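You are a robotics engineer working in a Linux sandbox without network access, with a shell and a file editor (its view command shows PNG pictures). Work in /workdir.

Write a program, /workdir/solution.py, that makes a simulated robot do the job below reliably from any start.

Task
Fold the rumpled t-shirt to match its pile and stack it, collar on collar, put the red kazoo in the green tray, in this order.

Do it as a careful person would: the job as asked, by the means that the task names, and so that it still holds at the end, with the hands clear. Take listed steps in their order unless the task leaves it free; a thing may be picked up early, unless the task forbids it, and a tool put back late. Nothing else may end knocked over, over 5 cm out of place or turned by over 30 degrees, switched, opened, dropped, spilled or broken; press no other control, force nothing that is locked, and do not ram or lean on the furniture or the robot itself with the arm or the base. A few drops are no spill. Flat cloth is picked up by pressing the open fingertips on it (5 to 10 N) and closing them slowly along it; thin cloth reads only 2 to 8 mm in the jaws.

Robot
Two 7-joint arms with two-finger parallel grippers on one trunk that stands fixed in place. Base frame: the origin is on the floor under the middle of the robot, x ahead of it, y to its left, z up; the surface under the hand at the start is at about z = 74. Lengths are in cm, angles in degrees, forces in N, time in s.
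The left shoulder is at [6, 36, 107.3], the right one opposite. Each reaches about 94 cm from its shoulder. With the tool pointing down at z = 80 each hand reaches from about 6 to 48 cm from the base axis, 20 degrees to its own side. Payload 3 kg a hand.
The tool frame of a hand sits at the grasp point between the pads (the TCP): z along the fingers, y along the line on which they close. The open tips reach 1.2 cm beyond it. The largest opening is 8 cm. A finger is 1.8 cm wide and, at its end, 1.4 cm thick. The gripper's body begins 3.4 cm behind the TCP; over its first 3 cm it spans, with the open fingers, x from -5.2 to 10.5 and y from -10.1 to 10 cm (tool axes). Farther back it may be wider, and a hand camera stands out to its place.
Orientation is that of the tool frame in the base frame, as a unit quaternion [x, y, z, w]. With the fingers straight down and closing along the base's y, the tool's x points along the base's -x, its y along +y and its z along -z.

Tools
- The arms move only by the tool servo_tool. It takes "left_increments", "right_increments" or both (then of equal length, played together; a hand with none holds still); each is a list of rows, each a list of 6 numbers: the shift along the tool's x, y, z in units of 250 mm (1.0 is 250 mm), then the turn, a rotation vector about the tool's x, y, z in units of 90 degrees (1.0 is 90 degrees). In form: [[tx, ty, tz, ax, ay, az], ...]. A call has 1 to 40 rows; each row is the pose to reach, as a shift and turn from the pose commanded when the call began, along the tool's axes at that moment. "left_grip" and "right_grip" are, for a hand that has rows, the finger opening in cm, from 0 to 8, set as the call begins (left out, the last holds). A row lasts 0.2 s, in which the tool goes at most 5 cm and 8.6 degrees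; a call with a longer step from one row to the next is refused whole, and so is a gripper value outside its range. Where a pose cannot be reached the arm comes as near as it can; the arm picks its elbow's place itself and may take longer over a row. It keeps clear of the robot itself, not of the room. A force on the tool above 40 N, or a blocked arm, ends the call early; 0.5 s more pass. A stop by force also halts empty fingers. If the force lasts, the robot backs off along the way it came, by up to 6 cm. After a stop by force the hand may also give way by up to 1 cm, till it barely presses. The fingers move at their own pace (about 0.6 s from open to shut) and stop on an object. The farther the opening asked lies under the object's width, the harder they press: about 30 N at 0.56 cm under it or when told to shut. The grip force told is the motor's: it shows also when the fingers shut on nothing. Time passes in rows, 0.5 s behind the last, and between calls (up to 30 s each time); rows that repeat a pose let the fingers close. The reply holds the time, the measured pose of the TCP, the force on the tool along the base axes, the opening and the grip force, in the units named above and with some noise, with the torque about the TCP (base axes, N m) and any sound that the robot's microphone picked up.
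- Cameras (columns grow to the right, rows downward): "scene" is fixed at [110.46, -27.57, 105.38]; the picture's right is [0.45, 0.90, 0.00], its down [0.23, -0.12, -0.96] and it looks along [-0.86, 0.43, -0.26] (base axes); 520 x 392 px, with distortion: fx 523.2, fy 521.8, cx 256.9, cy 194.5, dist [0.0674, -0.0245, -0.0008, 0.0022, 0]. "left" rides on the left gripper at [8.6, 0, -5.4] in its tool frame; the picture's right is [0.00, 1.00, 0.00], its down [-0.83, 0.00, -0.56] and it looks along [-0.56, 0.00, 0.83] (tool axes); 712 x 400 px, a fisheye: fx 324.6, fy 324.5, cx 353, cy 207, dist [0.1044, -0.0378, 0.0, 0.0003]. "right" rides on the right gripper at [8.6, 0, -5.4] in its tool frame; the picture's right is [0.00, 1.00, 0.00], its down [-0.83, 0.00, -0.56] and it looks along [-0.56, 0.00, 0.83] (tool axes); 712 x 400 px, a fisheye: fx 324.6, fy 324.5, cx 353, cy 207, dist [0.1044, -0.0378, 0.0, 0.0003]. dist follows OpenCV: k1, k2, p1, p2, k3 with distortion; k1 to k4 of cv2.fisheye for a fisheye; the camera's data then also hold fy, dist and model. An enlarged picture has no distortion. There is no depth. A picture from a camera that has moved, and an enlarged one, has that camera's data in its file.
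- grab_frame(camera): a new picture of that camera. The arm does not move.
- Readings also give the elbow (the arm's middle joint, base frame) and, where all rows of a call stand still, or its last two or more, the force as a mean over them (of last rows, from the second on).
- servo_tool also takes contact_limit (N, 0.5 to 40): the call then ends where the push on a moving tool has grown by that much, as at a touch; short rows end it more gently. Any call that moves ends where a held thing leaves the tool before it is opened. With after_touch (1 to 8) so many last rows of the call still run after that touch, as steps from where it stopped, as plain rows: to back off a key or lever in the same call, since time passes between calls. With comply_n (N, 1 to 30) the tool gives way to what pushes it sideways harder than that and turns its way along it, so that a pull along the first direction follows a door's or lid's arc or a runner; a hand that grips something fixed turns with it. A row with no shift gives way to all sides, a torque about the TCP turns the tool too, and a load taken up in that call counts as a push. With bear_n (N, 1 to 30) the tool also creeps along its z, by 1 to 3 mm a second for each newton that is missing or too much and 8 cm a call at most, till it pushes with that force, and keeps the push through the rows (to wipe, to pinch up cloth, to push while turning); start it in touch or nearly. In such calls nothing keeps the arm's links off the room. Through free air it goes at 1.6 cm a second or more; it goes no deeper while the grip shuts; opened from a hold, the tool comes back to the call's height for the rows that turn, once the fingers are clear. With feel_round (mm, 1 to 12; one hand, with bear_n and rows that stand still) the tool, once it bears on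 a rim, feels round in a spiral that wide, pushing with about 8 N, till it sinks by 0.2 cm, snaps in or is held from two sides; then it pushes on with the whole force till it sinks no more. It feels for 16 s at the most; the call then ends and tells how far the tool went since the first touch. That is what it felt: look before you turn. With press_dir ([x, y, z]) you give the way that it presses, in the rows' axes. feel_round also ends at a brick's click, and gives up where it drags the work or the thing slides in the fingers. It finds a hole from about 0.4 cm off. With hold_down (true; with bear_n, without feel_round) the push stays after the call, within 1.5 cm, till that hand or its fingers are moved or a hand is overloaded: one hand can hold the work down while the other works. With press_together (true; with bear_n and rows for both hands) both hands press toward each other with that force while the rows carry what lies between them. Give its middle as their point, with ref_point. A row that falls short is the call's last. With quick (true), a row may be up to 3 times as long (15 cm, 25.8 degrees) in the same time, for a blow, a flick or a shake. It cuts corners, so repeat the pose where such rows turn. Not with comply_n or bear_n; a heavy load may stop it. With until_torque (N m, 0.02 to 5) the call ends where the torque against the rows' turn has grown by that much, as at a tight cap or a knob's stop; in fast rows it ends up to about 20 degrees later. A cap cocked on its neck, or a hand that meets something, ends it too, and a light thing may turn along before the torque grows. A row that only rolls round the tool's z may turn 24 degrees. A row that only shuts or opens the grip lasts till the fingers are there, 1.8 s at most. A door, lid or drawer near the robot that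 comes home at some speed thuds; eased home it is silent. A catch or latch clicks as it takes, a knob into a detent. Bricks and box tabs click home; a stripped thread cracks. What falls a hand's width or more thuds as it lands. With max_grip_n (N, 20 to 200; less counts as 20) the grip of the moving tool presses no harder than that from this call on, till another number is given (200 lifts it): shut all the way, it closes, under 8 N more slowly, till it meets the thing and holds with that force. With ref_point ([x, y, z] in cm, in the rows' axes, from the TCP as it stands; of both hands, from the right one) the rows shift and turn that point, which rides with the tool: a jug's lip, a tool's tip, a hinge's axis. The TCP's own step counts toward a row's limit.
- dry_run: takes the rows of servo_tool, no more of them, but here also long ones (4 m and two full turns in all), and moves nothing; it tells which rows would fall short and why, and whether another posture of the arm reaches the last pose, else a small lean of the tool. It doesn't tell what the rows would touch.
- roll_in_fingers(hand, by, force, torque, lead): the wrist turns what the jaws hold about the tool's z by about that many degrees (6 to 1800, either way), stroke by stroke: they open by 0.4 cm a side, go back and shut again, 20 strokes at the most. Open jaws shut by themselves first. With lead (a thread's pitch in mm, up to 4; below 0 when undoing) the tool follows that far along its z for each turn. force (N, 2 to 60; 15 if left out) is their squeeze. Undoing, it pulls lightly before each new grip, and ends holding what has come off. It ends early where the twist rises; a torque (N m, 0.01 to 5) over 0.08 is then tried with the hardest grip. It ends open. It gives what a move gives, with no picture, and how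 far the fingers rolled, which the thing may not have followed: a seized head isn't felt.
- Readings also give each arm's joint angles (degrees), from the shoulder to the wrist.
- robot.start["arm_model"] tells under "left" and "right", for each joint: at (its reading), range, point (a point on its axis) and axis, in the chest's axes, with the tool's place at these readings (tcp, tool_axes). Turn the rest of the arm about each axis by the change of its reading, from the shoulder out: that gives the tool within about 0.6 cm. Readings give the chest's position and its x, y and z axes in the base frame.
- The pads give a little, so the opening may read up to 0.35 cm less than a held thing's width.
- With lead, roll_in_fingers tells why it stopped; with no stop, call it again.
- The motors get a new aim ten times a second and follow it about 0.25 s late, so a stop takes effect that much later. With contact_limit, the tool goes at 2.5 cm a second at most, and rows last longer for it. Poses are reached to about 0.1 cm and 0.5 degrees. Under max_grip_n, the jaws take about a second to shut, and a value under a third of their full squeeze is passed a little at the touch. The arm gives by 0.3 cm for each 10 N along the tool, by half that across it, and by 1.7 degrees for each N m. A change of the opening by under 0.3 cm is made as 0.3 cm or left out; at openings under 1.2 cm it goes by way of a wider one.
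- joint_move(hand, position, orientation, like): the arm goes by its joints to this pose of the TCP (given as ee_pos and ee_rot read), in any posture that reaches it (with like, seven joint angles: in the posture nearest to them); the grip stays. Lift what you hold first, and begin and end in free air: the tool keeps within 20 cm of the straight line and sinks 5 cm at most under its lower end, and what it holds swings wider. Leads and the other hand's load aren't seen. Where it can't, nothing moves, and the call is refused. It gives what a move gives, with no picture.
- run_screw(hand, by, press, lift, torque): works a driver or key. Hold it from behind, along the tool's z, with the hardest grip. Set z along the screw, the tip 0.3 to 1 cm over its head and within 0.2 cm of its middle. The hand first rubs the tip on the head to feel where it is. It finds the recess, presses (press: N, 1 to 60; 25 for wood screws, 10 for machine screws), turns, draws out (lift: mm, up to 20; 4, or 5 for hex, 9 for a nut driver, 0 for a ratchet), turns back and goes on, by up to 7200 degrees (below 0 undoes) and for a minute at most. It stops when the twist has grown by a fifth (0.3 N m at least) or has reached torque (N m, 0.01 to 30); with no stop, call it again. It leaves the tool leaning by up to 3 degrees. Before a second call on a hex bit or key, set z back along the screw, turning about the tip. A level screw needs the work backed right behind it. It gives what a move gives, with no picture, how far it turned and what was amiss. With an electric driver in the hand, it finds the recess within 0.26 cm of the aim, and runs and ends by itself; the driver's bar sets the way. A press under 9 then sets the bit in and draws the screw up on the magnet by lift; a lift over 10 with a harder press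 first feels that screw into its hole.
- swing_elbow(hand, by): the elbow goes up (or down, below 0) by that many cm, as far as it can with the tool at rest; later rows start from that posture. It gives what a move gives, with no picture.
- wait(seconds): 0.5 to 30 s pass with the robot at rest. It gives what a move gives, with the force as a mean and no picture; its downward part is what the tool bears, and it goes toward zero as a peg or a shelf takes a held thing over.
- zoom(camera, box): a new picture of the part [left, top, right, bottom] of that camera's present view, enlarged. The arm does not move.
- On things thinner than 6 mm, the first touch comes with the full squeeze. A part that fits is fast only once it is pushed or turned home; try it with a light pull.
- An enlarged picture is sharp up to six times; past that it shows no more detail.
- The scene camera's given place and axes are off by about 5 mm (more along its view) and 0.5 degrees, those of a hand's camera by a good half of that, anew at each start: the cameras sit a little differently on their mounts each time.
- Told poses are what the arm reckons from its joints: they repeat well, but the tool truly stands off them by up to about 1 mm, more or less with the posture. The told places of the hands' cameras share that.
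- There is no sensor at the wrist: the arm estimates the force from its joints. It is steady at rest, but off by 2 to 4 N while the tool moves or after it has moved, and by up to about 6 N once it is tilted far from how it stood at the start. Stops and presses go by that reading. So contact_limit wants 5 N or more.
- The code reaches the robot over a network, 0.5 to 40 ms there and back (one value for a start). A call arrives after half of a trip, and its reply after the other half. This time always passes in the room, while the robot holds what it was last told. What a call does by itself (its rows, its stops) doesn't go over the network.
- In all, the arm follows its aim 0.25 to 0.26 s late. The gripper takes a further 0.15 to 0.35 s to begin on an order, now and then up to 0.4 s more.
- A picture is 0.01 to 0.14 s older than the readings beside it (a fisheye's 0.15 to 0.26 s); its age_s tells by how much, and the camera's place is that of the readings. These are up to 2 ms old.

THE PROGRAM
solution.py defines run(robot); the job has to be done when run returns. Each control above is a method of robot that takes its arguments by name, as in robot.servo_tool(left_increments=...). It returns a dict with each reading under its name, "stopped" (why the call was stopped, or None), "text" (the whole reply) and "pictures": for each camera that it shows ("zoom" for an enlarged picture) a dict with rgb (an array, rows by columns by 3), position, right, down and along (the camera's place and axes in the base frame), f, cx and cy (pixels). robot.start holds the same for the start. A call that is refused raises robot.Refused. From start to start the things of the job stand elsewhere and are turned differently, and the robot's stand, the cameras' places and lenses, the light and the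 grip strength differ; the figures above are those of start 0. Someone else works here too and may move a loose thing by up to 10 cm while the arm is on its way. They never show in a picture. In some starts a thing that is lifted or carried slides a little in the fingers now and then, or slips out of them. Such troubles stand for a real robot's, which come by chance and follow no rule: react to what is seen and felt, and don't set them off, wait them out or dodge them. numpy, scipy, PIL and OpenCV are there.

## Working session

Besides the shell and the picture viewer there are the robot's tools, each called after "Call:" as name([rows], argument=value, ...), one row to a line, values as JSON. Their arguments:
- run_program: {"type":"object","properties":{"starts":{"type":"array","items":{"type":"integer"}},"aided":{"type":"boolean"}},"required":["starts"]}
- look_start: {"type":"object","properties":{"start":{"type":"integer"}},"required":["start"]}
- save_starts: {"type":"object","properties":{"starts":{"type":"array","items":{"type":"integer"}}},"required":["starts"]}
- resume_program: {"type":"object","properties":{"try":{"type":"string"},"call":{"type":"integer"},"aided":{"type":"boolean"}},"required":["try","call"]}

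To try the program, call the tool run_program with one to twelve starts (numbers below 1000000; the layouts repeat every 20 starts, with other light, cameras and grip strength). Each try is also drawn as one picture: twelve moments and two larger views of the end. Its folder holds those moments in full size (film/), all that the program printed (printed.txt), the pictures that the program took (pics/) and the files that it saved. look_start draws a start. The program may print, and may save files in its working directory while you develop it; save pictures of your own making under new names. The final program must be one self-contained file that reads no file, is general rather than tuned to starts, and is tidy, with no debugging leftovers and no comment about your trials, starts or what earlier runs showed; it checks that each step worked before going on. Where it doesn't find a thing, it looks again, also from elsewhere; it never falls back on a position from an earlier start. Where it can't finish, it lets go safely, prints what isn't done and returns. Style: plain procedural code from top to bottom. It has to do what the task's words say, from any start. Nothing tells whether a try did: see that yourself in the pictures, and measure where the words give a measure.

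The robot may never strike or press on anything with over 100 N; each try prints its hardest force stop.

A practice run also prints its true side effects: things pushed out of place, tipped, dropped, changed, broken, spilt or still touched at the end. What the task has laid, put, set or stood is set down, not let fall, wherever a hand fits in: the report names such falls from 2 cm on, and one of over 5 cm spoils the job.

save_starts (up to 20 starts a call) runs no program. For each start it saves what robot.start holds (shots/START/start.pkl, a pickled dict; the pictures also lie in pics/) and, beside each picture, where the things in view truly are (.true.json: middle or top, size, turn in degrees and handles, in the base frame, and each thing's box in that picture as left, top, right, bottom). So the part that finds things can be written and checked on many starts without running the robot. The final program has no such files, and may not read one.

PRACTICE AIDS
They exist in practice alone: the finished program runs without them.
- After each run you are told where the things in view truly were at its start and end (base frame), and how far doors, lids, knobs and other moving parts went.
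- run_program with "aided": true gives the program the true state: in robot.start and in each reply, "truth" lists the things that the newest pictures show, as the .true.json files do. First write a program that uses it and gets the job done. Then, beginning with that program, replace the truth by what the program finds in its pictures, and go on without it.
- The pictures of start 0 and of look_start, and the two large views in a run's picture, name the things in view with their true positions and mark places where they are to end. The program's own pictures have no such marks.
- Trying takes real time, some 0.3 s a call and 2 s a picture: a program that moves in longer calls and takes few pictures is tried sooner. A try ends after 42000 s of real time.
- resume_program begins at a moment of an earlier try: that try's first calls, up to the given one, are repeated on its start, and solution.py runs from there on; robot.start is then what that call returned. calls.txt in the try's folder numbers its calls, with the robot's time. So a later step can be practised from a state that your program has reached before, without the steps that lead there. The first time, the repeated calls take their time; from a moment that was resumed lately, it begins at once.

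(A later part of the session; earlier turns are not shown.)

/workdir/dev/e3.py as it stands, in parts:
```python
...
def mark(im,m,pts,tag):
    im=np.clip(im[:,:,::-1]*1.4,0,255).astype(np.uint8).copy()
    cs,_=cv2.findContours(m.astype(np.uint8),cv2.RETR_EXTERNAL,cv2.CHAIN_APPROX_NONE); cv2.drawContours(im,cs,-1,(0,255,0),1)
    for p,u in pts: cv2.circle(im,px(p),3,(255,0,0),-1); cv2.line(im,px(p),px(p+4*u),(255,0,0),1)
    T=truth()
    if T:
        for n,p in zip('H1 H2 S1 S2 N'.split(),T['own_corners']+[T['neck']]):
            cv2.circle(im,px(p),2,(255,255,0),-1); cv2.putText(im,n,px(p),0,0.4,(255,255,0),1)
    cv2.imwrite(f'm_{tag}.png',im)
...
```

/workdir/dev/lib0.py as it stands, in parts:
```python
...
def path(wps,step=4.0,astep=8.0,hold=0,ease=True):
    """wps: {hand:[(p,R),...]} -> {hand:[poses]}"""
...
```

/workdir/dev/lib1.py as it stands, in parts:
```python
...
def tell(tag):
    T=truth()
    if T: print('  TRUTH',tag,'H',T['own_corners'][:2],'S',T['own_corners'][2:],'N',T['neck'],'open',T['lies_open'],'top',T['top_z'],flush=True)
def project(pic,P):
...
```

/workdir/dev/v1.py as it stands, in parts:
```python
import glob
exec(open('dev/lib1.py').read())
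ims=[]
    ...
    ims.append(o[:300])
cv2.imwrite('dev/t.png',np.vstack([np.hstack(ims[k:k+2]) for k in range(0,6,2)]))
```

Call:
run_program(starts=[0,1,2,3,4,5,6,7,8,10,11,14], aided=true)

```text
start 0: the program ran to its end; ended at 89 s after 45 calls; force stops 0; side effects: none; picture: runs/006_start0/film.png
truly, at the start (base frame, cm): orange t-shirt middle [54.5, -11.5, 76.8], its own corners (two of the hem, then the upper outer ends) [[56.6, -5.3, 74.2], [47.7, -7.8, 74.2], [44.9, -10.6, 74.1], [62.9, -7.5, 74.1]], the middle of its top edge [51.8, -21.4, 74.2], 20% lying open; red kazoo middle [51.7, 24.0, 75.3], turned 79.0 degrees; green tray top [36.9, 21.5, 74.5], turned -88.0 degrees; blue kazoo middle [57.5, 24.2, 75.3], turned -96.0 degrees; green tray middle [36.9, 21.5, 75.2], turned -88.0 degrees; folded orange t-shirt middle [51.6, -49.2, 77.9], turned -99.0 degrees
truly, at the end (base frame, cm): orange t-shirt middle [38.2, -10.8, 74.6], its own corners (two of the hem, then the upper outer ends) [[47.9, -14.2, 74.2], [24.1, -30.7, 70.8], [55.3, -24.6, 74.4], [33.6, 10.5, 74.1]], the middle of its top edge [50.6, 0.1, 74.2], 58% lying open; red kazoo middle [51.7, 24.0, 75.3], turned 79.0 degrees; green tray top [36.9, 21.5, 74.5], turned -88.0 degrees; blue kazoo middle [57.5, 24.2, 75.3], turned -96.0 degrees; green tray middle [36.9, 21.5, 75.2], turned -88.0 degrees

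start 1: the program ran to its end; ended at 87 s after 45 calls; force stops 0; side effects: none; picture: runs/006_start1/film.png
truly, at the start (base frame, cm): orange t-shirt middle [52.5, -18.2, 76.7], its own corners (two of the hem, then the upper outer ends) [[51.8, -19.0, 74.1], [57.2, -16.9, 74.1], [61.0, -15.5, 74.2], [43.8, -21.3, 74.1]], the middle of its top edge [62.8, -20.9, 74.3], 24% lying open; red kazoo middle [51.0, 24.7, 75.3], turned -112.0 degrees; green tray top [37.0, 21.3, 74.5], turned -69.0 degrees; blue kazoo middle [59.9, 18.5, 75.3], turned -98.0 degrees; green tray middle [37.0, 21.3, 75.2], turned -69.0 degrees
truly, at the end (base frame, cm): orange t-shirt middle [45.1, -11.5, 74.4], its own corners (two of the hem, then the upper outer ends) [[31.5, -33.0, 74.9], [59.4, -33.6, 74.2], [69.8, -3.9, 74.6], [25.7, -0.2, 71.2]], the middle of its top edge [46.5, 7.6, 74.2], 89% lying open; red kazoo middle [51.0, 24.7, 75.3], turned -112.0 degrees; green tray top [37.0, 21.3, 74.5], turned -69.0 degrees; green tray middle [37.0, 21.3, 75.2], turned -69.0 degrees; blue kazoo middle [59.9, 18.5, 75.3], turned -98.0 degrees

start 2: the program crashed; ended at 72 s after 34 calls; force stops 0; side effects: none; picture: runs/006_start2/film.png
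truly, at the start (base frame, cm): orange t-shirt middle [64.8, -31.0, 76.7], its own corners (two of the hem, then the upper outer ends) [[64.9, -30.0, 74.1], [61.8, -34.9, 74.1], [59.5, -38.2, 74.2], [70.0, -23.4, 74.1]], the middle of its top edge [54.9, -34.9, 74.3], 24% lying open; red kazoo middle [59.6, 5.9, 75.3], turned 67.0 degrees; green tray top [45.9, 5.9, 74.5], turned -84.0 degrees; blue kazoo middle [68.5, 4.3, 75.3], turned -120.0 degrees; green tray middle [45.9, 5.9, 75.2], turned -84.0 degrees; folded orange t-shirt middle [56.7, -72.4, 77.9], turned -105.0 degrees; folded orange t-shirt middle [57.2, -73.1, 75.8], turned -107.0 degrees; shirt board middle [57.3, -72.9, 74.4], turned -106.0 degrees
truly, at the end (base frame, cm): orange t-shirt middle [75.9, -39.3, 75.1], its own corners (two of the hem, then the upper outer ends) [[60.0, -36.8, 76.1], [74.0, -53.6, 74.3], [66.5, -52.6, 74.1], [81.7, -15.7, 74.2]], the middle of its top edge [70.2, -29.4, 74.2], 46% lying open; red kazoo middle [59.6, 5.9, 75.3], turned 67.0 degrees; green tray top [45.9, 5.9, 74.5], turned -84.0 degrees; blue kazoo middle [68.5, 4.3, 75.3], turned -120.0 degrees; guitar body middle [81.9, 1.0, 58.3], turned -90.0 degrees; folded orange t-shirt middle [56.7, -72.4, 77.9], turned -105.0 degrees; shirt board middle [57.3, -72.9, 74.4], turned -106.0 degrees; folded orange t-shirt middle [57.2, -73.1, 75.8], turned -107.0 degrees; green tray middle [45.9, 5.9, 75.2], turned -84.0 degrees
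Traceback (most recent call last):
  File "solution.py", line 225, in run
    descend(pts,w)
    ~~~~~~~^^^^^^^
  File "solution.py", line 175, in descend
    go(grip=0,**{h:[*S.st[h][:2],z[h],y[h],0] for h in pts},hold=6 if S.slow else 3,**kw)
    ~~^^^^^^^^^^^^^^^^^^^^^^^^^^^^^^^^^^^^^^^^^^^^^^^^^^^^^^^^^^^^^^^^^^^^^^^^^^^^^^^^^^^
  File "solution.py", line 58, in go
    r=S.robot.servo_tool(**args,**kw); S.r=r; S.n+=1
Refused: row 1 steps farther than a row can; nothing moved

start 3: the program crashed; ended at 37 s after 22 calls; force stops 2, the hardest at 40 N; side effects: none; picture: runs/006_start3/film.png
truly, at the start (base frame, cm): orange t-shirt middle [60.0, -7.9, 76.8], its own corners (two of the hem, then the upper outer ends) [[66.3, -9.8, 74.2], [63.5, -1.1, 74.2], [60.5, 1.7, 74.1], [64.3, -16.2, 74.1]], the middle of its top edge [50.1, -5.7, 74.2], 20% lying open; red kazoo middle [57.5, 30.3, 75.3], turned -99.0 degrees; green tray top [43.8, 30.3, 74.5], turned -85.0 degrees; green tray middle [43.8, 30.3, 75.2], turned -85.0 degrees; blue kazoo middle [64.6, 28.7, 75.3], turned -100.0 degrees; folded orange t-shirt middle [56.6, -37.3, 77.9], turned -86.0 degrees; folded orange t-shirt middle [57.2, -37.8, 75.8], turned -89.0 degrees; shirt board middle [57.3, -37.6, 74.4], turned -88.0 degrees
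truly, at the end (base frame, cm): orange t-shirt middle [52.4, -54.3, 76.1], its own corners (two of the hem, then the upper outer ends) [[69.4, -46.0, 75.4], [69.8, -50.5, 76.9], [42.9, -54.0, 74.1], [50.8, -53.6, 74.1]], the middle of its top edge [40.9, -59.6, 77.7], 31% lying open; red kazoo middle [57.5, 30.3, 75.3], turned -99.0 degrees; green tray top [43.8, 30.3, 74.5], turned -85.0 degrees; folded orange t-shirt middle [56.1, -37.0, 77.9], turned -85.0 degrees; folded orange t-shirt middle [57.3, -37.8, 75.8], turned -89.0 degrees; shirt board middle [57.3, -37.6, 74.4], turned -88.0 degrees
Traceback (most recent call last):
  File "solution.py", line 210, in run
    descend({'left':t},w)
    ~~~~~~~^^^^^^^^^^^^^^
  File "solution.py", line 175, in descend
    go(grip=0,**{h:[*S.st[h][:2],z[h],y[h],0] for h in pts},hold=6 if S.slow else 3,**kw)
    ~~^^^^^^^^^^^^^^^^^^^^^^^^^^^^^^^^^^^^^^^^^^^^^^^^^^^^^^^^^^^^^^^^^^^^^^^^^^^^^^^^^^^
  File "solution.py", line 58, in go
    r=S.robot.servo_tool(**args,**kw); S.r=r; S.n+=1
Refused: row 1 steps farther than a row can; nothing moved

start 4: the program ran to its end; ended at 110 s after 46 calls; force stops 2, the hardest at 40 N; side effects: none; picture: runs/006_start4/film.png
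truly, at the start (base frame, cm): orange t-shirt middle [55.0, -11.1, 76.7], its own corners (two of the hem, then the upper outer ends) [[55.2, -10.1, 74.1], [51.5, -14.6, 74.1], [48.9, -17.7, 74.2], [60.9, -4.1, 74.1]], the middle of its top edge [44.6, -13.9, 74.3], 24% lying open; red kazoo middle [48.5, 29.0, 75.3], turned 107.0 degrees; green tray top [35.1, 20.1, 74.5], turned -92.0 degrees; blue kazoo middle [56.3, 23.6, 75.3], turned -109.0 degrees; green tray middle [35.1, 20.1, 75.2], turned -92.0 degrees; folded orange t-shirt middle [49.3, -48.8, 77.9], turned -56.0 degrees; folded orange t-shirt middle [50.1, -48.9, 75.8], turned -59.0 degrees; shirt board middle [50.0, -48.7, 74.4], turned -58.0 degrees
truly, at the end (base frame, cm): orange t-shirt middle [60.0, -40.7, 77.7], its own corners (two of the hem, then the upper outer ends) [[43.0, -37.7, 75.2], [57.6, -38.0, 78.9], [67.2, -36.5, 76.0], [44.8, -46.3, 81.2]], the middle of its top edge [63.1, -34.5, 76.4], 31% lying open; red kazoo middle [48.5, 29.0, 75.3], turned 107.0 degrees; green tray top [36.5, 19.6, 74.5], turned -87.0 degrees; blue kazoo middle [56.3, 23.6, 75.3], turned -109.0 degrees; green tray middle [36.5, 19.6, 75.2], turned -87.0 degrees

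start 5: the program ran to its end; ended at 85 s after 41 calls; force stops 0; side effects: none; picture: runs/006_start5/film.png
truly, at the start (base frame, cm): orange t-shirt middle [53.0, -13.9, 76.7], its own corners (two of the hem, then the upper outer ends) [[52.9, -15.0, 74.1], [56.4, -10.3, 74.1], [58.9, -7.2, 74.2], [47.4, -21.1, 74.1]], the middle of its top edge [63.3, -10.8, 74.3], 24% lying open; red kazoo middle [49.8, 19.9, 75.3], turned 109.0 degrees; green tray top [36.5, 20.1, 74.5], turned -97.0 degrees; blue kazoo middle [59.7, 25.3, 75.3], turned -92.0 degrees; green tray middle [36.5, 20.1, 75.2], turned -97.0 degrees; folded orange t-shirt middle [49.0, -52.7, 77.9], turned -58.0 degrees; folded orange t-shirt middle [49.8, -52.9, 75.8], turned -60.0 degrees; shirt board middle [49.8, -52.7, 74.4], turned -59.0 degrees
truly, at the end (base frame, cm): orange t-shirt middle [40.9, -10.1, 74.6], its own corners (two of the hem, then the upper outer ends) [[58.1, 6.1, 75.3], [59.0, -23.4, 74.6], [31.0, -35.4, 74.9], [35.9, 11.5, 76.7]], the middle of its top edge [40.4, -12.0, 74.2], 67% lying open; red kazoo middle [49.8, 19.9, 75.3], turned 109.0 degrees; green tray top [36.5, 20.1, 74.5], turned -97.0 degrees; blue kazoo middle [59.7, 25.3, 75.3], turned -92.0 degrees; green tray middle [36.5, 20.1, 75.2], turned -97.0 degrees

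start 6: the program crashed; ended at 39 s after 22 calls; force stops 0; side effects: kid tee is still touched; picture: runs/006_start6/film.png
truly, at the start (base frame, cm): orange t-shirt middle [58.1, -6.9, 76.8], its own corners (two of the hem, then the upper outer ends) [[52.4, -3.6, 74.2], [53.2, -12.8, 74.2], [55.5, -16.1, 74.1], [55.8, 2.2, 74.1]], the middle of its top edge [67.3, -11.3, 74.2], 21% lying open; red kazoo middle [55.2, 25.4, 75.3], turned -68.0 degrees; green tray top [40.5, 25.1, 74.5], turned -94.0 degrees; green tray middle [40.5, 25.1, 75.2], turned -94.0 degrees; folded orange t-shirt middle [56.6, -37.9, 77.9], turned -74.0 degrees; blue kazoo middle [63.6, 31.3, 75.3], turned -79.0 degrees; folded orange t-shirt middle [57.3, -38.3, 75.8], turned -76.0 degrees; shirt board middle [57.3, -38.1, 74.4], turned -75.0 degrees
truly, at the end (base frame, cm): orange t-shirt middle [56.6, -68.4, 84.0], its own corners (two of the hem, then the upper outer ends) [[59.3, -77.2, 82.2], [64.0, -61.8, 74.2], [55.2, -62.6, 74.1], [55.8, -74.2, 95.5]], the middle of its top edge [50.1, -67.3, 76.6], 19% lying open; red kazoo middle [55.2, 25.4, 75.3], turned -68.0 degrees; green tray top [40.5, 25.1, 74.5], turned -94.0 degrees; folded orange t-shirt middle [56.6, -37.9, 77.9], turned -74.0 degrees; folded orange t-shirt middle [57.3, -38.3, 75.8], turned -76.0 degrees; shirt board middle [57.3, -38.1, 74.4], turned -75.0 degrees
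Traceback (most recent call last):
  File "solution.py", line 210, in run
    descend({'left':t},w)
    ~~~~~~~^^^^^^^^^^^^^^
  File "solution.py", line 175, in descend
    go(grip=0,**{h:[*S.st[h][:2],z[h],y[h],0] for h in pts},hold=6 if S.slow else 3,**kw)
    ~~^^^^^^^^^^^^^^^^^^^^^^^^^^^^^^^^^^^^^^^^^^^^^^^^^^^^^^^^^^^^^^^^^^^^^^^^^^^^^^^^^^^
  File "solution.py", line 58, in go
    r=S.robot.servo_tool(**args,**kw); S.r=r; S.n+=1
Refused: row 1 steps farther than a row can; nothing moved

start 7: the program ran to its end; ended at 71 s after 41 calls; force stops 0; side effects: none; picture: runs/006_start7/film.png
truly, at the start (base frame, cm): orange t-shirt middle [53.3, -16.7, 76.8], its own corners (two of the hem, then the upper outer ends) [[48.4, -12.3, 74.2], [47.2, -21.4, 74.2], [48.7, -25.1, 74.1], [53.0, -7.4, 74.1]], the middle of its top edge [61.3, -23.0, 74.2], 20% lying open; red kazoo middle [50.5, 21.0, 75.3], turned -90.0 degrees; green tray top [40.0, 15.1, 74.5], turned -76.0 degrees; blue kazoo middle [57.1, 16.9, 75.3], turned -97.0 degrees; green tray middle [40.0, 15.1, 75.2], turned -76.0 degrees; folded orange t-shirt middle [46.6, -49.6, 77.9], turned -58.0 degrees; folded orange t-shirt middle [47.4, -49.7, 75.8], turned -61.0 degrees; shirt board middle [47.4, -49.5, 74.4], turned -59.0 degrees
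truly, at the end (base frame, cm): orange t-shirt middle [38.2, -6.4, 74.9], its own corners (two of the hem, then the upper outer ends) [[59.0, -22.3, 74.2], [55.7, 8.7, 74.2], [35.9, 6.3, 74.7], [26.9, -26.9, 74.1]], the middle of its top edge [29.9, -3.1, 74.1], 65% lying open; red kazoo middle [50.5, 21.0, 75.3], turned -90.0 degrees; green tray top [40.0, 15.1, 74.5], turned -76.0 degrees; blue kazoo middle [57.1, 16.9, 75.3], turned -97.0 degrees; green tray middle [40.0, 15.1, 75.2], turned -76.0 degrees

start 8: the program ran to its end; ended at 83 s after 45 calls; force stops 0; side effects: none; picture: runs/006_start8/film.png
truly, at the start (base frame, cm): orange t-shirt middle [53.6, -14.1, 76.7], its own corners (two of the hem, then the upper outer ends) [[53.8, -15.2, 74.1], [55.5, -9.6, 74.1], [56.8, -5.8, 74.2], [50.7, -22.9, 74.1]], the middle of its top edge [62.2, -7.7, 74.3], 25% lying open; red kazoo middle [50.8, 24.4, 75.3], turned -91.0 degrees; green tray top [40.1, 20.9, 74.5], turned -105.0 degrees; blue kazoo middle [58.1, 25.7, 75.3], turned -94.0 degrees; green tray middle [40.1, 20.9, 75.2], turned -105.0 degrees; folded orange t-shirt middle [47.4, -45.1, 77.9], turned -113.0 degrees; folded orange t-shirt middle [47.7, -45.8, 75.8], turned -115.0 degrees; shirt board middle [47.9, -45.7, 74.4], turned -114.0 degrees
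truly, at the end (base frame, cm): orange t-shirt middle [40.5, -5.6, 74.9], its own corners (two of the hem, then the upper outer ends) [[51.6, 4.9, 74.2], [61.4, -15.2, 74.2], [35.5, -30.1, 74.7], [33.7, 12.4, 75.9]], the middle of its top edge [28.3, -7.0, 74.2], 70% lying open; red kazoo middle [50.8, 24.4, 75.3], turned -91.0 degrees; green tray top [40.1, 20.9, 74.5], turned -105.0 degrees; blue kazoo middle [58.1, 25.7, 75.3], turned -94.0 degrees; green tray middle [40.1, 20.9, 75.2], turned -105.0 degrees

start 10: the program crashed; ended at 58 s after 31 calls; force stops 0; side effects: none; picture: runs/006_start10/film.png
truly, at the start (base frame, cm): orange t-shirt middle [60.2, -11.3, 76.7], its own corners (two of the hem, then the upper outer ends) [[60.6, -10.3, 74.1], [56.2, -14.2, 74.1], [53.1, -16.8, 74.2], [67.2, -5.3, 74.1]], the middle of its top edge [49.5, -12.4, 74.3], 24% lying open; red kazoo middle [54.1, 23.5, 75.3], turned -86.0 degrees; green tray top [41.0, 20.8, 74.5], turned -83.0 degrees; green tray middle [41.0, 20.8, 75.2], turned -83.0 degrees; blue kazoo middle [63.7, 22.7, 75.3], turned -93.0 degrees; folded orange t-shirt middle [51.9, -49.5, 77.9], turned -70.0 degrees; folded orange t-shirt middle [52.7, -49.8, 75.8], turned -72.0 degrees; shirt board middle [52.7, -49.6, 74.4], turned -71.0 degrees
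truly, at the end (base frame, cm): orange t-shirt middle [60.5, -41.1, 77.9], its own corners (two of the hem, then the upper outer ends) [[54.8, -44.3, 79.1], [68.1, -40.5, 74.1], [60.6, -40.8, 79.2], [45.8, -42.6, 76.1]], the middle of its top edge [51.3, -45.1, 79.2], 30% lying open; red kazoo middle [54.1, 23.5, 75.3], turned -86.0 degrees; green tray top [41.0, 20.8, 74.5], turned -83.0 degrees; folded orange t-shirt middle [51.9, -49.5, 77.9], turned -70.0 degrees; folded orange t-shirt middle [52.7, -49.8, 75.8], turned -72.0 degrees; shirt board middle [52.7, -49.6, 74.4], turned -71.0 degrees
Traceback (most recent call last):
  File "solution.py", line 225, in run
    descend(pts,w)
    ~~~~~~~^^^^^^^
  File "solution.py", line 175, in descend
    go(grip=0,**{h:[*S.st[h][:2],z[h],y[h],0] for h in pts},hold=6 if S.slow else 3,**kw)
    ~~^^^^^^^^^^^^^^^^^^^^^^^^^^^^^^^^^^^^^^^^^^^^^^^^^^^^^^^^^^^^^^^^^^^^^^^^^^^^^^^^^^^
  File "solution.py", line 58, in go
    r=S.robot.servo_tool(**args,**kw); S.r=r; S.n+=1
Refused: row 1 steps farther than a row can; nothing moved

start 11: the program ran to its end; ended at 81 s after 45 calls; force stops 0; side effects: none; picture: runs/006_start11/film.png
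truly, at the start (base frame, cm): orange t-shirt middle [52.9, -12.5, 76.8], its own corners (two of the hem, then the upper outer ends) [[46.4, -13.1, 74.2], [52.2, -20.2, 74.2], [56.0, -21.6, 74.1], [45.9, -6.4, 74.1]], the middle of its top edge [63.0, -10.9, 74.2], 20% lying open; red kazoo middle [50.8, 21.0, 75.3], turned -99.0 degrees; green tray top [39.6, 22.6, 74.5], turned -76.0 degrees; blue kazoo middle [56.6, 24.6, 75.3], turned -95.0 degrees; green tray middle [39.6, 22.6, 75.2], turned -76.0 degrees; folded orange t-shirt middle [46.4, -47.8, 77.9], turned -55.0 degrees; folded orange t-shirt middle [47.2, -47.9, 75.8], turned -57.0 degrees; shirt board middle [47.1, -47.7, 74.4], turned -56.0 degrees
truly, at the end (base frame, cm): orange t-shirt middle [41.0, -5.7, 74.6], its own corners (two of the hem, then the upper outer ends) [[55.3, -22.9, 74.5], [63.7, 5.1, 74.2], [33.6, 11.3, 75.5], [30.5, -26.3, 74.1]], the middle of its top edge [25.5, -2.3, 71.2], 81% lying open; red kazoo middle [50.8, 21.0, 75.3], turned -99.0 degrees; green tray top [39.6, 22.6, 74.5], turned -76.0 degrees; blue kazoo middle [56.6, 24.6, 75.3], turned -95.0 degrees; green tray middle [39.6, 22.6, 75.2], turned -76.0 degrees

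start 14: the program ran to its end; ended at 68 s after 41 calls; force stops 0; side effects: none; picture: runs/006_start14/film.png
truly, at the start (base frame, cm): orange t-shirt middle [53.1, -6.9, 76.8], its own corners (two of the hem, then the upper outer ends) [[47.1, -4.2, 74.2], [48.7, -13.3, 74.2], [51.3, -16.4, 74.1], [49.9, 1.8, 74.1]], the middle of its top edge [62.6, -10.5, 74.2], 20% lying open; red kazoo middle [48.7, 33.0, 75.3], turned -45.0 degrees; green tray top [36.2, 29.8, 74.5], turned -85.0 degrees; blue kazoo middle [59.2, 30.7, 75.3], turned -96.0 degrees; green tray middle [36.2, 29.8, 75.2], turned -85.0 degrees; folded orange t-shirt middle [46.9, -37.7, 77.9], turned -83.0 degrees; folded orange t-shirt middle [47.6, -38.2, 75.8], turned -86.0 degrees; shirt board middle [47.6, -38.0, 74.4], turned -84.0 degrees
truly, at the end (base frame, cm): orange t-shirt middle [39.2, 0.0, 74.9], its own corners (two of the hem, then the upper outer ends) [[59.2, -14.0, 74.7], [55.8, 13.5, 74.2], [26.2, 20.5, 72.9], [33.4, -21.1, 74.1]], the middle of its top edge [32.9, 0.4, 74.2], 69% lying open; red kazoo middle [48.7, 33.0, 75.3], turned -45.0 degrees; green tray top [36.2, 29.8, 74.5], turned -85.0 degrees; blue kazoo middle [59.2, 30.7, 75.3], turned -96.0 degrees; green tray middle [36.2, 29.8, 75.2], turned -85.0 degrees
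```

```bash
cd /workdir; cut -c1-250 runs/006_start0/log.txt
```

```text
variant shake True slow False w 4
[1] t=1.8 n6 real 5 l:[38.0, 38.0, 107.9] e[-0.02, -0.01, -0.06],0.1 F[0.6, -0.4, -0.3] g8.0/0.0 r:[52.0, -14.0, 120.0] e[-0.02, 0.0, -0.03],0.4 F[1.0, 0.5, 1.1] g8.0/0.1  
  TRUTH start H [[56.6, -5.3, 74.2], [47.7, -7.8, 74.2]] S [[44.9, -10.6, 74.1], [62.9, -7.5, 74.1]] N [51.8, -21.4, 74.2] open 0.2 top 81.3
centre 53.0 -12.0 53.5
[3] t=3.6 n5 real 4 r:[58.4, -11.7, 107.9] e[0.01, -0.0, -0.06],0.0 F[0.8, 1.0, 3.0] g8.0/0.0  
[5] t=6.5 n11 real 95 r:[50.7, -21.7, 75.4] e[0.0, -0.0, 0.12],0.1 F[-0.5, 0.0, 5.6] g4.0/0.0  
[6] t=9.2 n4 real 212 r:[50.8, -21.7, 75.4] e[0.04, 0.01, 0.16],0.3 F[0.2, -2.7, 6.6] g0.47/30.3  
[7] t=12.4 n12 real 250 l:[37.0, 34.0, 102.9] e[0.03, 0.01, -0.08],0.3 F[-2.1, -0.5, -0.7] g8.0/0.0 r:[63.0, -6.0, 134.0] e[0.01, -0.05, -0.03],0.3 F[-0.7, -1.8, -1.4] g0.43/29.8  
[8] t=14.6 n8 real 131 r:[62.8, -6.0, 134.2] e[-0.16, -0.03, 0.22],0.3 F[-1.8, -2.3, 1.0] g0.43/30.6  
  TRUTH hang1 H [[66.1, -7.2, 95.9], [70.2, -8.2, 99.5]] S [[61.8, -3.2, 119.2], [62.5, -5.0, 111.3]] N [63.7, -6.1, 133.6] open 0.1 top 136.6
[10] t=18.6 n17 real 213 r:[36.5, -22.4, 78.0] e[-0.12, -0.02, 0.05],0.3 F[-0.5, -0.8, 0.5] g0.43/29.6  
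[11] t=22.1 n10 real 192 r:[54.9, -12.0, 115.9] e[-0.1, -0.01, -0.06],0.2 F[0.9, 0.2, 2.4] g5.95/0.0  
  TRUTH lay1 H [[58.4, -13.3, 74.2], [62.8, -13.7, 74.9]] S [[36.1, -19.1, 74.1], [43.5, -18.3, 74.1]] N [36.5, -22.4, 78.2] open 0.27 top 82.1
[13] t=24.9 n11 real 81 r:[60.8, -13.4, 75.7] e[0.07, 0.03, 0.36],0.4 F[-2.2, -2.2, 9.3] g3.94/0.4  
[14] t=31.1 n4 real 249 r:[60.8, -13.3, 75.7] e[0.08, 0.08, 0.32],0.2 F[-1.1, -1.7, 7.0] g0.62/12.9  
[15] t=34.9 n12 real 114 l:[37.0, 38.0, 102.9] e[-0.01, 0.0, -0.08],0.4 F[-3.2, -1.6, 0.1] g8.0/0.0 r:[53.0, -1.9, 137.8] e[0.05, 0.06, -0.15],0.2 F[-0.8, -0.9, 0.4] g0.53/29.8  
[16] t=37.8 n8 real 63 r:[53.0, -2.0, 138.0] e[0.01, 0.05, 0.01],0.3 F[-0.5, -1.0, 0.2] g0.53/29.9  
  TRUTH hang2 H [[56.5, 5.9, 113.8], [55.1, -2.6, 136.5]] S [[48.1, 4.6, 108.3], [55.1, -5.7, 92.9]] N [47.2, 3.8, 99.9] open 0.12 top 138.8
[18] t=41.8 n17 real 95 l:[53.0, 4.0, 108.0] e[0.01, 0.0, -0.02],0.3 F[0.7, -1.6, -1.2] g8.0/0.1 r:[52.9, -34.0, 98.0] e[-0.1, 0.0, -0.03],0.3 F[0.5, -0.1, -0.4] g0.53/30.7  
  TRUTH lay2 H [[54.3, -26.2, 77.8], [54.8, -34.7, 96.3]] S [[46.3, -20.2, 78.3], [55.8, -16.8, 74.2]] N [47.1, -15.5, 74.4] open 0.21 top 98.8
[21] t=44.9 n12 real 87 l:[46.4, -17.9, 75.7] e[0.11, -0.07, 0.36],0.6 F[0.0, -1.0, 6.2] g4.0/0.0  
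[22] t=51.1 n4 real 210 l:[46.4, -17.9, 75.7] e[0.13, -0.12, 0.39],0.3 F[2.9, -1.8, 7.0] g0.62/11.6  
[23] t=53.5 n9 real 87 l:[44.9, 6.9, 116.0] e[-0.14, -0.13, 0.01],0.3 F[-0.6, -10.8, -0.8] g0.47/30.0 r:[44.9, -30.7, 116.1] e[-0.1, 0.33, 0.12],0.3 F[-0.2, 7.5, 1.7] g0.5/29.6  
[24] t=55.0 n14 real 45 l:[44.8, 7.8, 116.0] e[-0.25, -13.22, 0.04],0.7 F[-0.4, -11.2, -2.4] g0.47/30.5 r:[44.9, -31.6, 116.2] e[-0.12, 13.42, 0.16],0.8 F[0.1, 7.4, 1.0] g0.47/30.1 stopped in row 3 (right hand): the force on the tool changed by as mu
stretched 39.36
[25] t=57.3 n9 real 63 l:[45.2, 6.3, 116.0] e[0.24, 0.16, 0.05],0.5 F[-0.8, -3.9, -2.1] g0.47/30.0 r:[45.1, -30.5, 115.9] e[0.08, -0.28, -0.07],0.8 F[0.6, 1.6, 0.4] g0.47/30.0  
  TRUTH diag H [[45.4, -27.2, 92.2], [46.0, -28.8, 114.5]] S [[48.7, -8.0, 101.6], [45.6, 6.8, 92.4]] N [45.4, 9.1, 114.5] open 0.16 top 116.5
[29] t=60.8 n14 real 113 l:[71.2, 6.8, 77.6] e[0.17, 0.57, 0.14],0.4 F[-0.4, -6.0, -1.2] g0.47/30.0 r:[71.2, -30.8, 77.7] e[0.25, -0.65, 0.17],0.8 F[-1.7, 3.6, 0.7] g0.47/30.4  
[30] t=65.0 n12 real 76 l:[48.0, 30.4, 108.1] e[-0.02, 0.35, 0.1],0.4 F[-0.6, 0.5, -1.1] g6.01/0.1 r:[55.3, -12.4, 121.7] e[0.3, -0.38, -0.3],0.9 F[0.5, 1.5, 1.2] g6.01/0.1  
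  TRUTH lay3 H [[53.5, -28.1, 74.2], [75.0, -30.2, 75.5]] S [[64.5, -7.3, 74.1], [52.9, 5.9, 74.1]] N [71.9, 9.2, 75.5] open 0.54 top 78.5
[33] t=68.3 n13 real 21 l:[53.4, 2.6, 75.7] e[0.33, 0.56, 0.36],0.6 F[-1.9, -0.8, 10.1] g4.03/0.1 r:[73.8, -30.9, 75.2] e[0.26, -1.04, -0.06],0.9 F[0.0, -0.7, 2.1] g4.03/0.0  
[34] t=69.7 n4 real 28 l:[53.4, 2.6, 75.7] e[0.38, 0.55, 0.29],0.8 F[0.8, -0.8, 10.1] g0.62/12.6 r:[73.8, -30.8, 75.2] e[0.28, -1.0, 0.07],1.0 F[0.7, -0.2, 4.7] g0.25/30.7  
[35] t=72.5 n11 real 76 l:[61.2, 7.3, 123.9] e[0.25, 0.35, -0.06],0.8 F[-1.1, -2.3, -1.7] g0.5/29.9 r:[61.0, -31.4, 123.8] e[0.04, -0.4, -0.17],1.0 F[-0.3, -1.7, -0.4] g0.25/30.2  
[36] t=74.6 n13 real 56 l:[61.2, 10.2, 124.0] e[0.2, -8.81, -0.05],0.8 F[-0.5, -2.8, 0.0] g0.5/30.5 r:[61.0, -34.3, 123.9] e[-0.01, 8.73, -0.09],1.1 F[0.2, 2.0, 0.9] g0.25/30.4 stopped in row 4 (right hand): the force on the tool changed by as much a
stretched 44.46 37.9245498466982
[37] t=77.1 n9 real 49 l:[61.1, 9.0, 122.0] e[0.07, -0.02, -0.01],0.2 F[-0.9, -2.5, -1.1] g0.5/30.1 r:[61.0, -33.1, 122.0] e[0.04, -0.07, 0.0],0.4 F[0.2, -0.9, 0.6] g0.25/30.3  
  TRUTH pair H [[58.9, -14.6, 102.1], [60.9, -33.5, 122.5]] S [[59.9, -23.9, 95.2], [61.2, 10.0, 118.6]] N [62.3, 0.2, 102.2] open 0.15 top 124.2
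[41] t=82.6 n21 real 99 l:[32.1, 9.1, 77.0] e[0.08, 0.11, -0.05],0.4 F[0.8, -0.7, 0.3] g0.5/30.0 r:[32.0, -33.2, 77.0] e[0.05, -0.2, 0.0],0.2 F[0.8, 0.4, 1.4] g0.25/30.1  
[42] t=89.1 n12 real 62 l:[48.2, 30.1, 108.0] e[0.19, 0.1, 0.02],0.3 F[0.0, -2.0, 0.9] g5.98/0.0 r:[54.9, -12.0, 122.0] e[-0.09, -0.02, -0.02],0.5 F[0.4, -0.9, 2.6] g6.01/0.1  
  TRUTH lay4 H [[47.9, -14.2, 74.2], [24.1, -30.7, 70.8]] S [[55.3, -24.6, 74.4], [33.6, 10.5, 74.1]] N [50.6, 0.1, 74.2] open 0.58 top 77.3
```

```bash
cd /workdir && cat > dev/sheet.py <<'E'
import sys,glob,os
exec(open('dev/lib1.py').read().split('_log=[]')[0])
def load(f): return pickle.load(open(f,'rb'))
def marks(im,pic,T,sc=1):
    if T:
        for n,p in zip('H1 H2 S1 S2 N'.split(),T['own_corners']+[T['neck']]):
            u,v=(project(pic,p)*sc).astype(int); cv2.circle(im,(int(u),int(v)),2,(255,255,0),-1); cv2.putText(im,n,(int(u)+3,int(v)),0,0.4,(255,255,0),1)
def grid(ims,cols,out='dev/t.png'):
    h=max(i.shape[0] for i in ims); w=max(i.shape[1] for i in ims)
    ims=[np.pad(i,((0,h-i.shape[0]),(0,w-i.shape[1]),(0,0))) for i in ims]
    while len(ims)%cols: ims.append(np.zeros_like(ims[0]))
    cv2.imwrite(out,np.vstack([np.hstack(ims[k:k+cols]) for k in range(0,len(ims),cols)]))
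E
cat > dev/v2.py <<'E'
exec(open('dev/sheet.py').read())
ims=[]
for i in (0,1,5,7,8,11,14):
    for k in '12345':
        f=f'runs/006_start{i}/m_{k}.png'
        im=cv2.imread(f)[20:270,210:500].copy(); cv2.putText(im,f'{i}:{k}',(3,14),0,0.5,(0,255,255),1); ims.append(im)
grid(ims,5)
E
python3 dev/v2.py
```

```text
(no output)
```

View /workdir/dev/t.png

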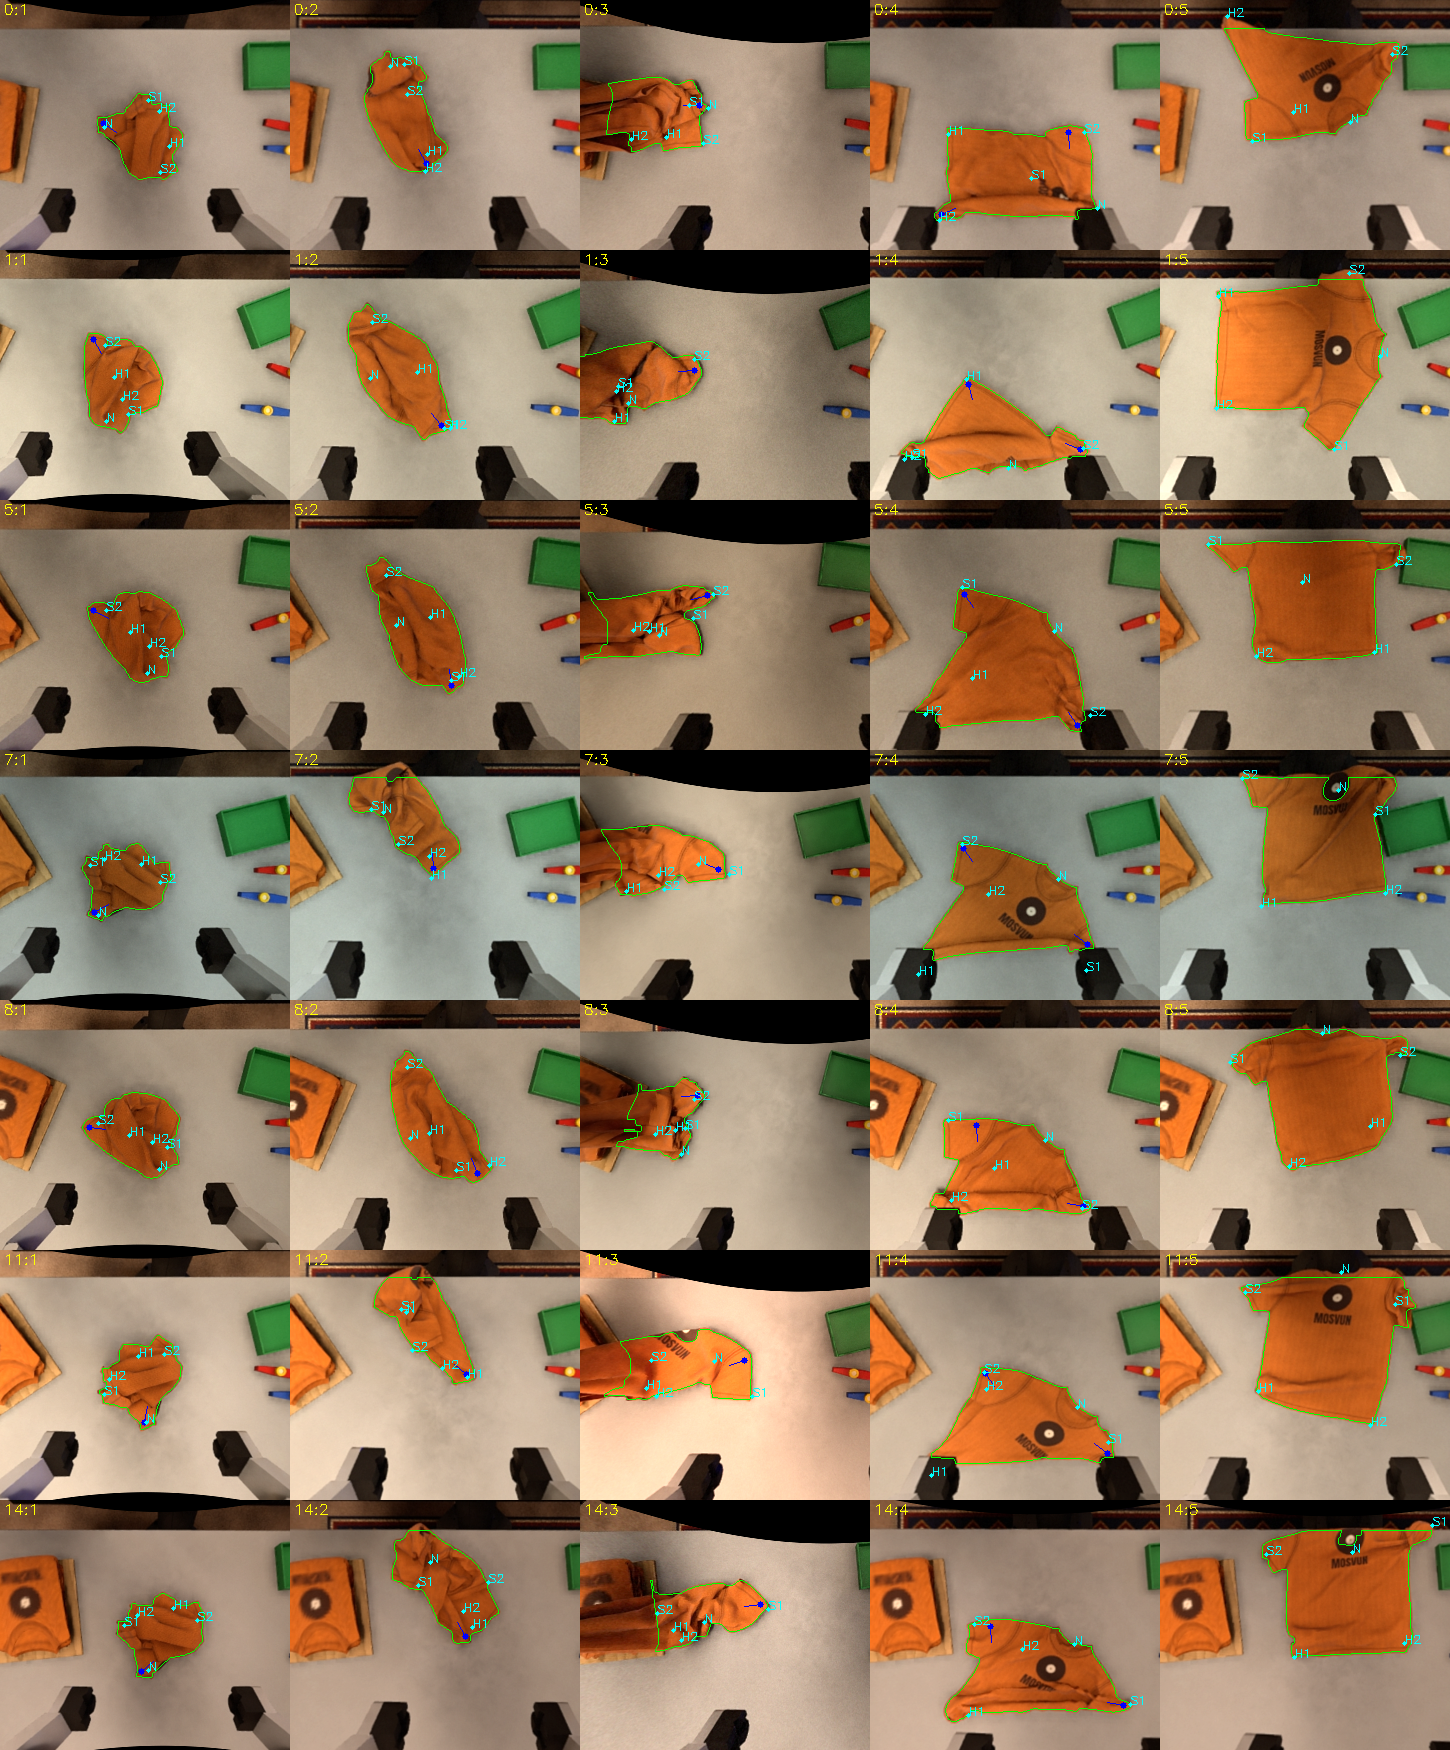

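```bash
cd /workdir && cat > dev/v2.py <<'E'
exec(open('dev/sheet.py').read())
ims=[]
for i in (1,8):
    p,T,st=load(glob.glob(f'runs/006_start{i}/p*_zlay4.pkl')[0])
    xs=np.arange(20,76,0.08); ys=np.arange(-40,18,0.08); X,Y=np.meshgrid(xs,ys,indexing='ij')
    uv=project(p,np.stack([X,Y,X*0+74.3],-1)).astype(np.float32)
    im=np.clip(cv2.remap(p['rgb'],uv[...,0],uv[...,1],cv2.INTER_LINEAR)[:,:,::-1]*1.4,0,255).astype(np.uint8).copy()
    for n,q in zip('H1 H2 S1 S2 N'.split(),T['own_corners']+[T['neck']]):
        c=(int((q[1]+40)/.08),int((q[0]-20)/.08)); cv2.circle(im,c,2,(255,255,0),-1); cv2.putText(im,n,c,0,0.4,(255,255,0),1)
    ims.append(im)
grid(ims,2)
ims=[]
for i in (2,3,4,6,10):
    for k in '1234':
        f=f'runs/006_start{i}/m_{k}.png'
        im=cv2.imread(f)[20:290,110:480].copy() if os.path.exists(f) else np.zeros((270,370,3),np.uint8); cv2.putText(im,f'{i}:{k}',(3,14),0,0.5,(0,255,255),1); ims.append(im)
grid(ims,4,'dev/t2.png')
E
python3 dev/v2.py; for i in 1 3 4; do echo == $i; grep -v TRUTH runs/006_start$i/log.txt | sed -e 's/real [0-9]* //' | cut -c1-215 | head -$([ $i = 1 ] && echo 17 || echo 13) | tail -n +4; done
```

```text
== 1
[3] t=3.8 n5 r:[56.8, -18.1, 108.0] e[-0.06, -0.03, -0.02],0.2 F[-0.7, 0.9, -0.4] g8.0/0.0  
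[5] t=6.9 n11 r:[42.3, -24.4, 75.6] e[0.01, -0.06, 0.33],0.3 F[-0.6, -0.8, 10.6] g3.97/0.0  
[6] t=9.3 n7 r:[42.3, -24.3, 75.6] e[-0.0, 0.01, 0.23],0.4 F[-1.5, 1.9, 7.7] g0.41/21.8  
[7] t=12.8 n12 l:[37.0, 29.9, 103.0] e[0.0, -0.07, -0.04],0.1 F[0.2, -1.2, -0.6] g8.0/0.0 r:[63.0, -10.0, 134.0] e[-0.05, 0.05, -0.05],0.4 F[-0.5, 1.2, -1.3] g0.4/22.0  
[8] t=15.1 n8 r:[63.0, -10.0, 134.0] e[-0.04, -0.04, 0.04],0.3 F[-1.6, 1.6, -0.6] g0.38/22.0  
[10] t=19.1 n17 r:[36.6, -26.4, 78.0] e[-0.06, -0.01, 0.03],0.3 F[-1.0, 1.0, 1.7] g0.38/21.2  
[11] t=22.4 n10 r:[54.9, -16.0, 116.0] e[-0.06, 0.02, -0.03],0.0 F[-1.8, 1.4, -0.5] g5.95/0.0  
[13] t=25.2 n11 r:[63.6, -9.7, 75.6] e[-0.0, -0.03, 0.31],0.4 F[-2.7, 0.8, 7.9] g3.94/0.1  
[14] t=32.0 n7 r:[63.7, -9.7, 75.7] e[0.08, -0.01, 0.38],0.1 F[-1.4, 1.2, 8.7] g0.72/11.2  
[15] t=34.9 n12 l:[37.0, 34.0, 103.0] e[0.0, -0.03, 0.0],0.1 F[1.4, -1.4, -1.6] g8.0/0.0 r:[53.0, -6.0, 137.9] e[-0.05, -0.03, -0.06],0.5 F[0.0, 1.9, -1.4] g0.62/9.5  
[16] t=37.5 n8 r:[53.0, -6.0, 138.0] e[-0.04, -0.04, 0.01],0.3 F[-1.6, 1.3, -0.7] g0.62/9.4  
[18] t=41.7 n17 l:[53.0, -0.1, 107.9] e[-0.01, -0.07, -0.07],0.3 F[0.3, -2.0, 0.6] g8.0/0.0 r:[53.0, -38.0, 98.0] e[-0.04, -0.05, -0.03],0.2 F[-0.8, 1.6, -0.2] g0.62/9.4  
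[21] t=44.8 n12 l:[50.0, -19.1, 75.6] e[0.09, -0.05, 0.25],0.3 F[-0.8, -0.2, 3.7] g3.98/0.0  
[22] t=46.8 n7 l:[50.0, -19.2, 75.5] e[0.05, -0.13, 0.34],0.3 F[-1.4, -1.1, 6.4] g0.5/6.8  
== 3
[3] t=4.0 n6 r:[64.7, -8.0, 108.0] e[0.04, 0.02, 0.05],0.1 F[-0.4, 1.3, 0.7] g8.0/0.0  
[5] t=7.0 n11 r:[50.2, -4.7, 75.4] e[0.1, 0.04, 0.13],0.2 F[-0.6, 0.1, 3.3] g5.5/0.4  
[6] t=8.9 n7 r:[50.1, -4.7, 75.4] e[0.06, 0.05, 0.22],0.2 F[-0.5, -0.2, 4.1] g0.67/4.4  
[7] t=12.0 n12 l:[42.2, -2.2, 103.0] e[-0.01, 0.02, -0.01],0.2 F[-0.5, -1.5, -0.9] g8.0/0.2 r:[68.3, -42.2, 134.1] e[0.03, 0.07, 0.13],0.1 F[-0.5, 0.6, -2.6] g0.44/43.4  
[8] t=14.2 n8 r:[68.2, -42.2, 134.1] e[-0.01, 0.0, 0.1],0.3 F[-0.5, 0.5, -1.4] g0.44/42.9  
[10] t=18.2 n17 r:[41.8, -58.7, 78.1] e[-0.07, 0.01, 0.11],0.2 F[0.6, 1.1, -0.1] g0.44/42.6  
[11] t=21.5 n10 r:[60.2, -48.2, 116.1] e[-0.03, 0.03, 0.06],0.3 F[-0.6, 1.6, 1.9] g5.98/0.1  
[13] t=23.5 n11 r:[69.9, -45.9, 80.0] e[0.08, -0.0, 4.7],0.4 F[-0.9, -0.2, -0.3] g5.5/0.1 stopped in row 7 (right hand): the force on the tool passed its limit at 40 N (the readings are from after the stop); the com
[14] t=24.4 n7 r:[70.1, -46.0, 79.6] e[0.16, -0.13, 2.55],0.4 F[-0.3, 2.0, 1.0] g4.88/3.6 stopped in row 2 (right hand): the force on the tool passed its limit at 40 N (the readings are from after the stop); the com
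[15] t=27.3 n11 l:[42.2, 1.8, 103.0] e[0.0, 0.01, 0.01],0.3 F[-0.3, -1.6, 0.5] g8.0/0.0 r:[58.1, -38.0, 137.9] e[-0.13, 0.2, -0.09],0.4 F[0.0, 1.2, 0.0] g5.52/0.1  
== 4
[3] t=3.6 n5 r:[59.2, -12.2, 108.0] e[-0.03, -0.02, -0.03],0.1 F[0.4, -0.2, 0.3] g8.0/0.0  
[5] t=6.4 n11 r:[60.9, -1.6, 75.6] e[0.05, -0.02, 0.26],0.3 F[1.9, 0.8, 5.8] g4.0/0.0  
[6] t=9.4 n4 r:[61.0, -1.6, 75.5] e[0.1, 0.0, 0.25],0.2 F[0.7, -1.6, 8.0] g0.49/42.3  
[7] t=12.0 n10 l:[37.7, 34.8, 103.0] e[-0.01, -0.03, -0.02],0.3 F[-1.7, 0.7, -0.9] g8.0/0.1 r:[63.8, -5.2, 134.0] e[0.01, -0.05, 0.0],0.1 F[1.0, -0.4, 0.2] g0.47/42.2  
[8] t=14.1 n8 r:[63.6, -5.1, 134.3] e[-0.14, 0.0, 0.26],0.4 F[1.2, 0.1, 1.3] g0.46/42.2  
[10] t=18.9 n21 r:[37.3, -21.6, 78.0] e[-0.12, -0.04, -0.01],0.2 F[1.2, 1.0, 1.5] g0.47/41.9  
[11] t=22.5 n10 r:[55.7, -11.2, 116.0] e[-0.07, -0.04, -0.01],0.2 F[-0.1, 0.7, 0.8] g6.01/0.1  
[13] t=25.3 n11 r:[51.7, -2.6, 75.6] e[0.05, 0.05, 0.3],0.3 F[0.1, 0.4, 7.2] g4.0/0.1  
[14] t=28.8 n4 r:[51.7, -2.7, 75.6] e[0.08, 0.02, 0.29],0.2 F[1.9, 0.2, 8.7] g0.46/41.6  
[15] t=31.7 n11 l:[37.7, 38.8, 103.0] e[-0.04, -0.02, 0.02],0.3 F[-0.8, -0.7, -1.8] g8.0/0.1 r:[53.8, -1.1, 138.0] e[0.02, -0.01, -0.01],0.1 F[0.8, 1.3, 0.1] g0.43/42.1  
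```

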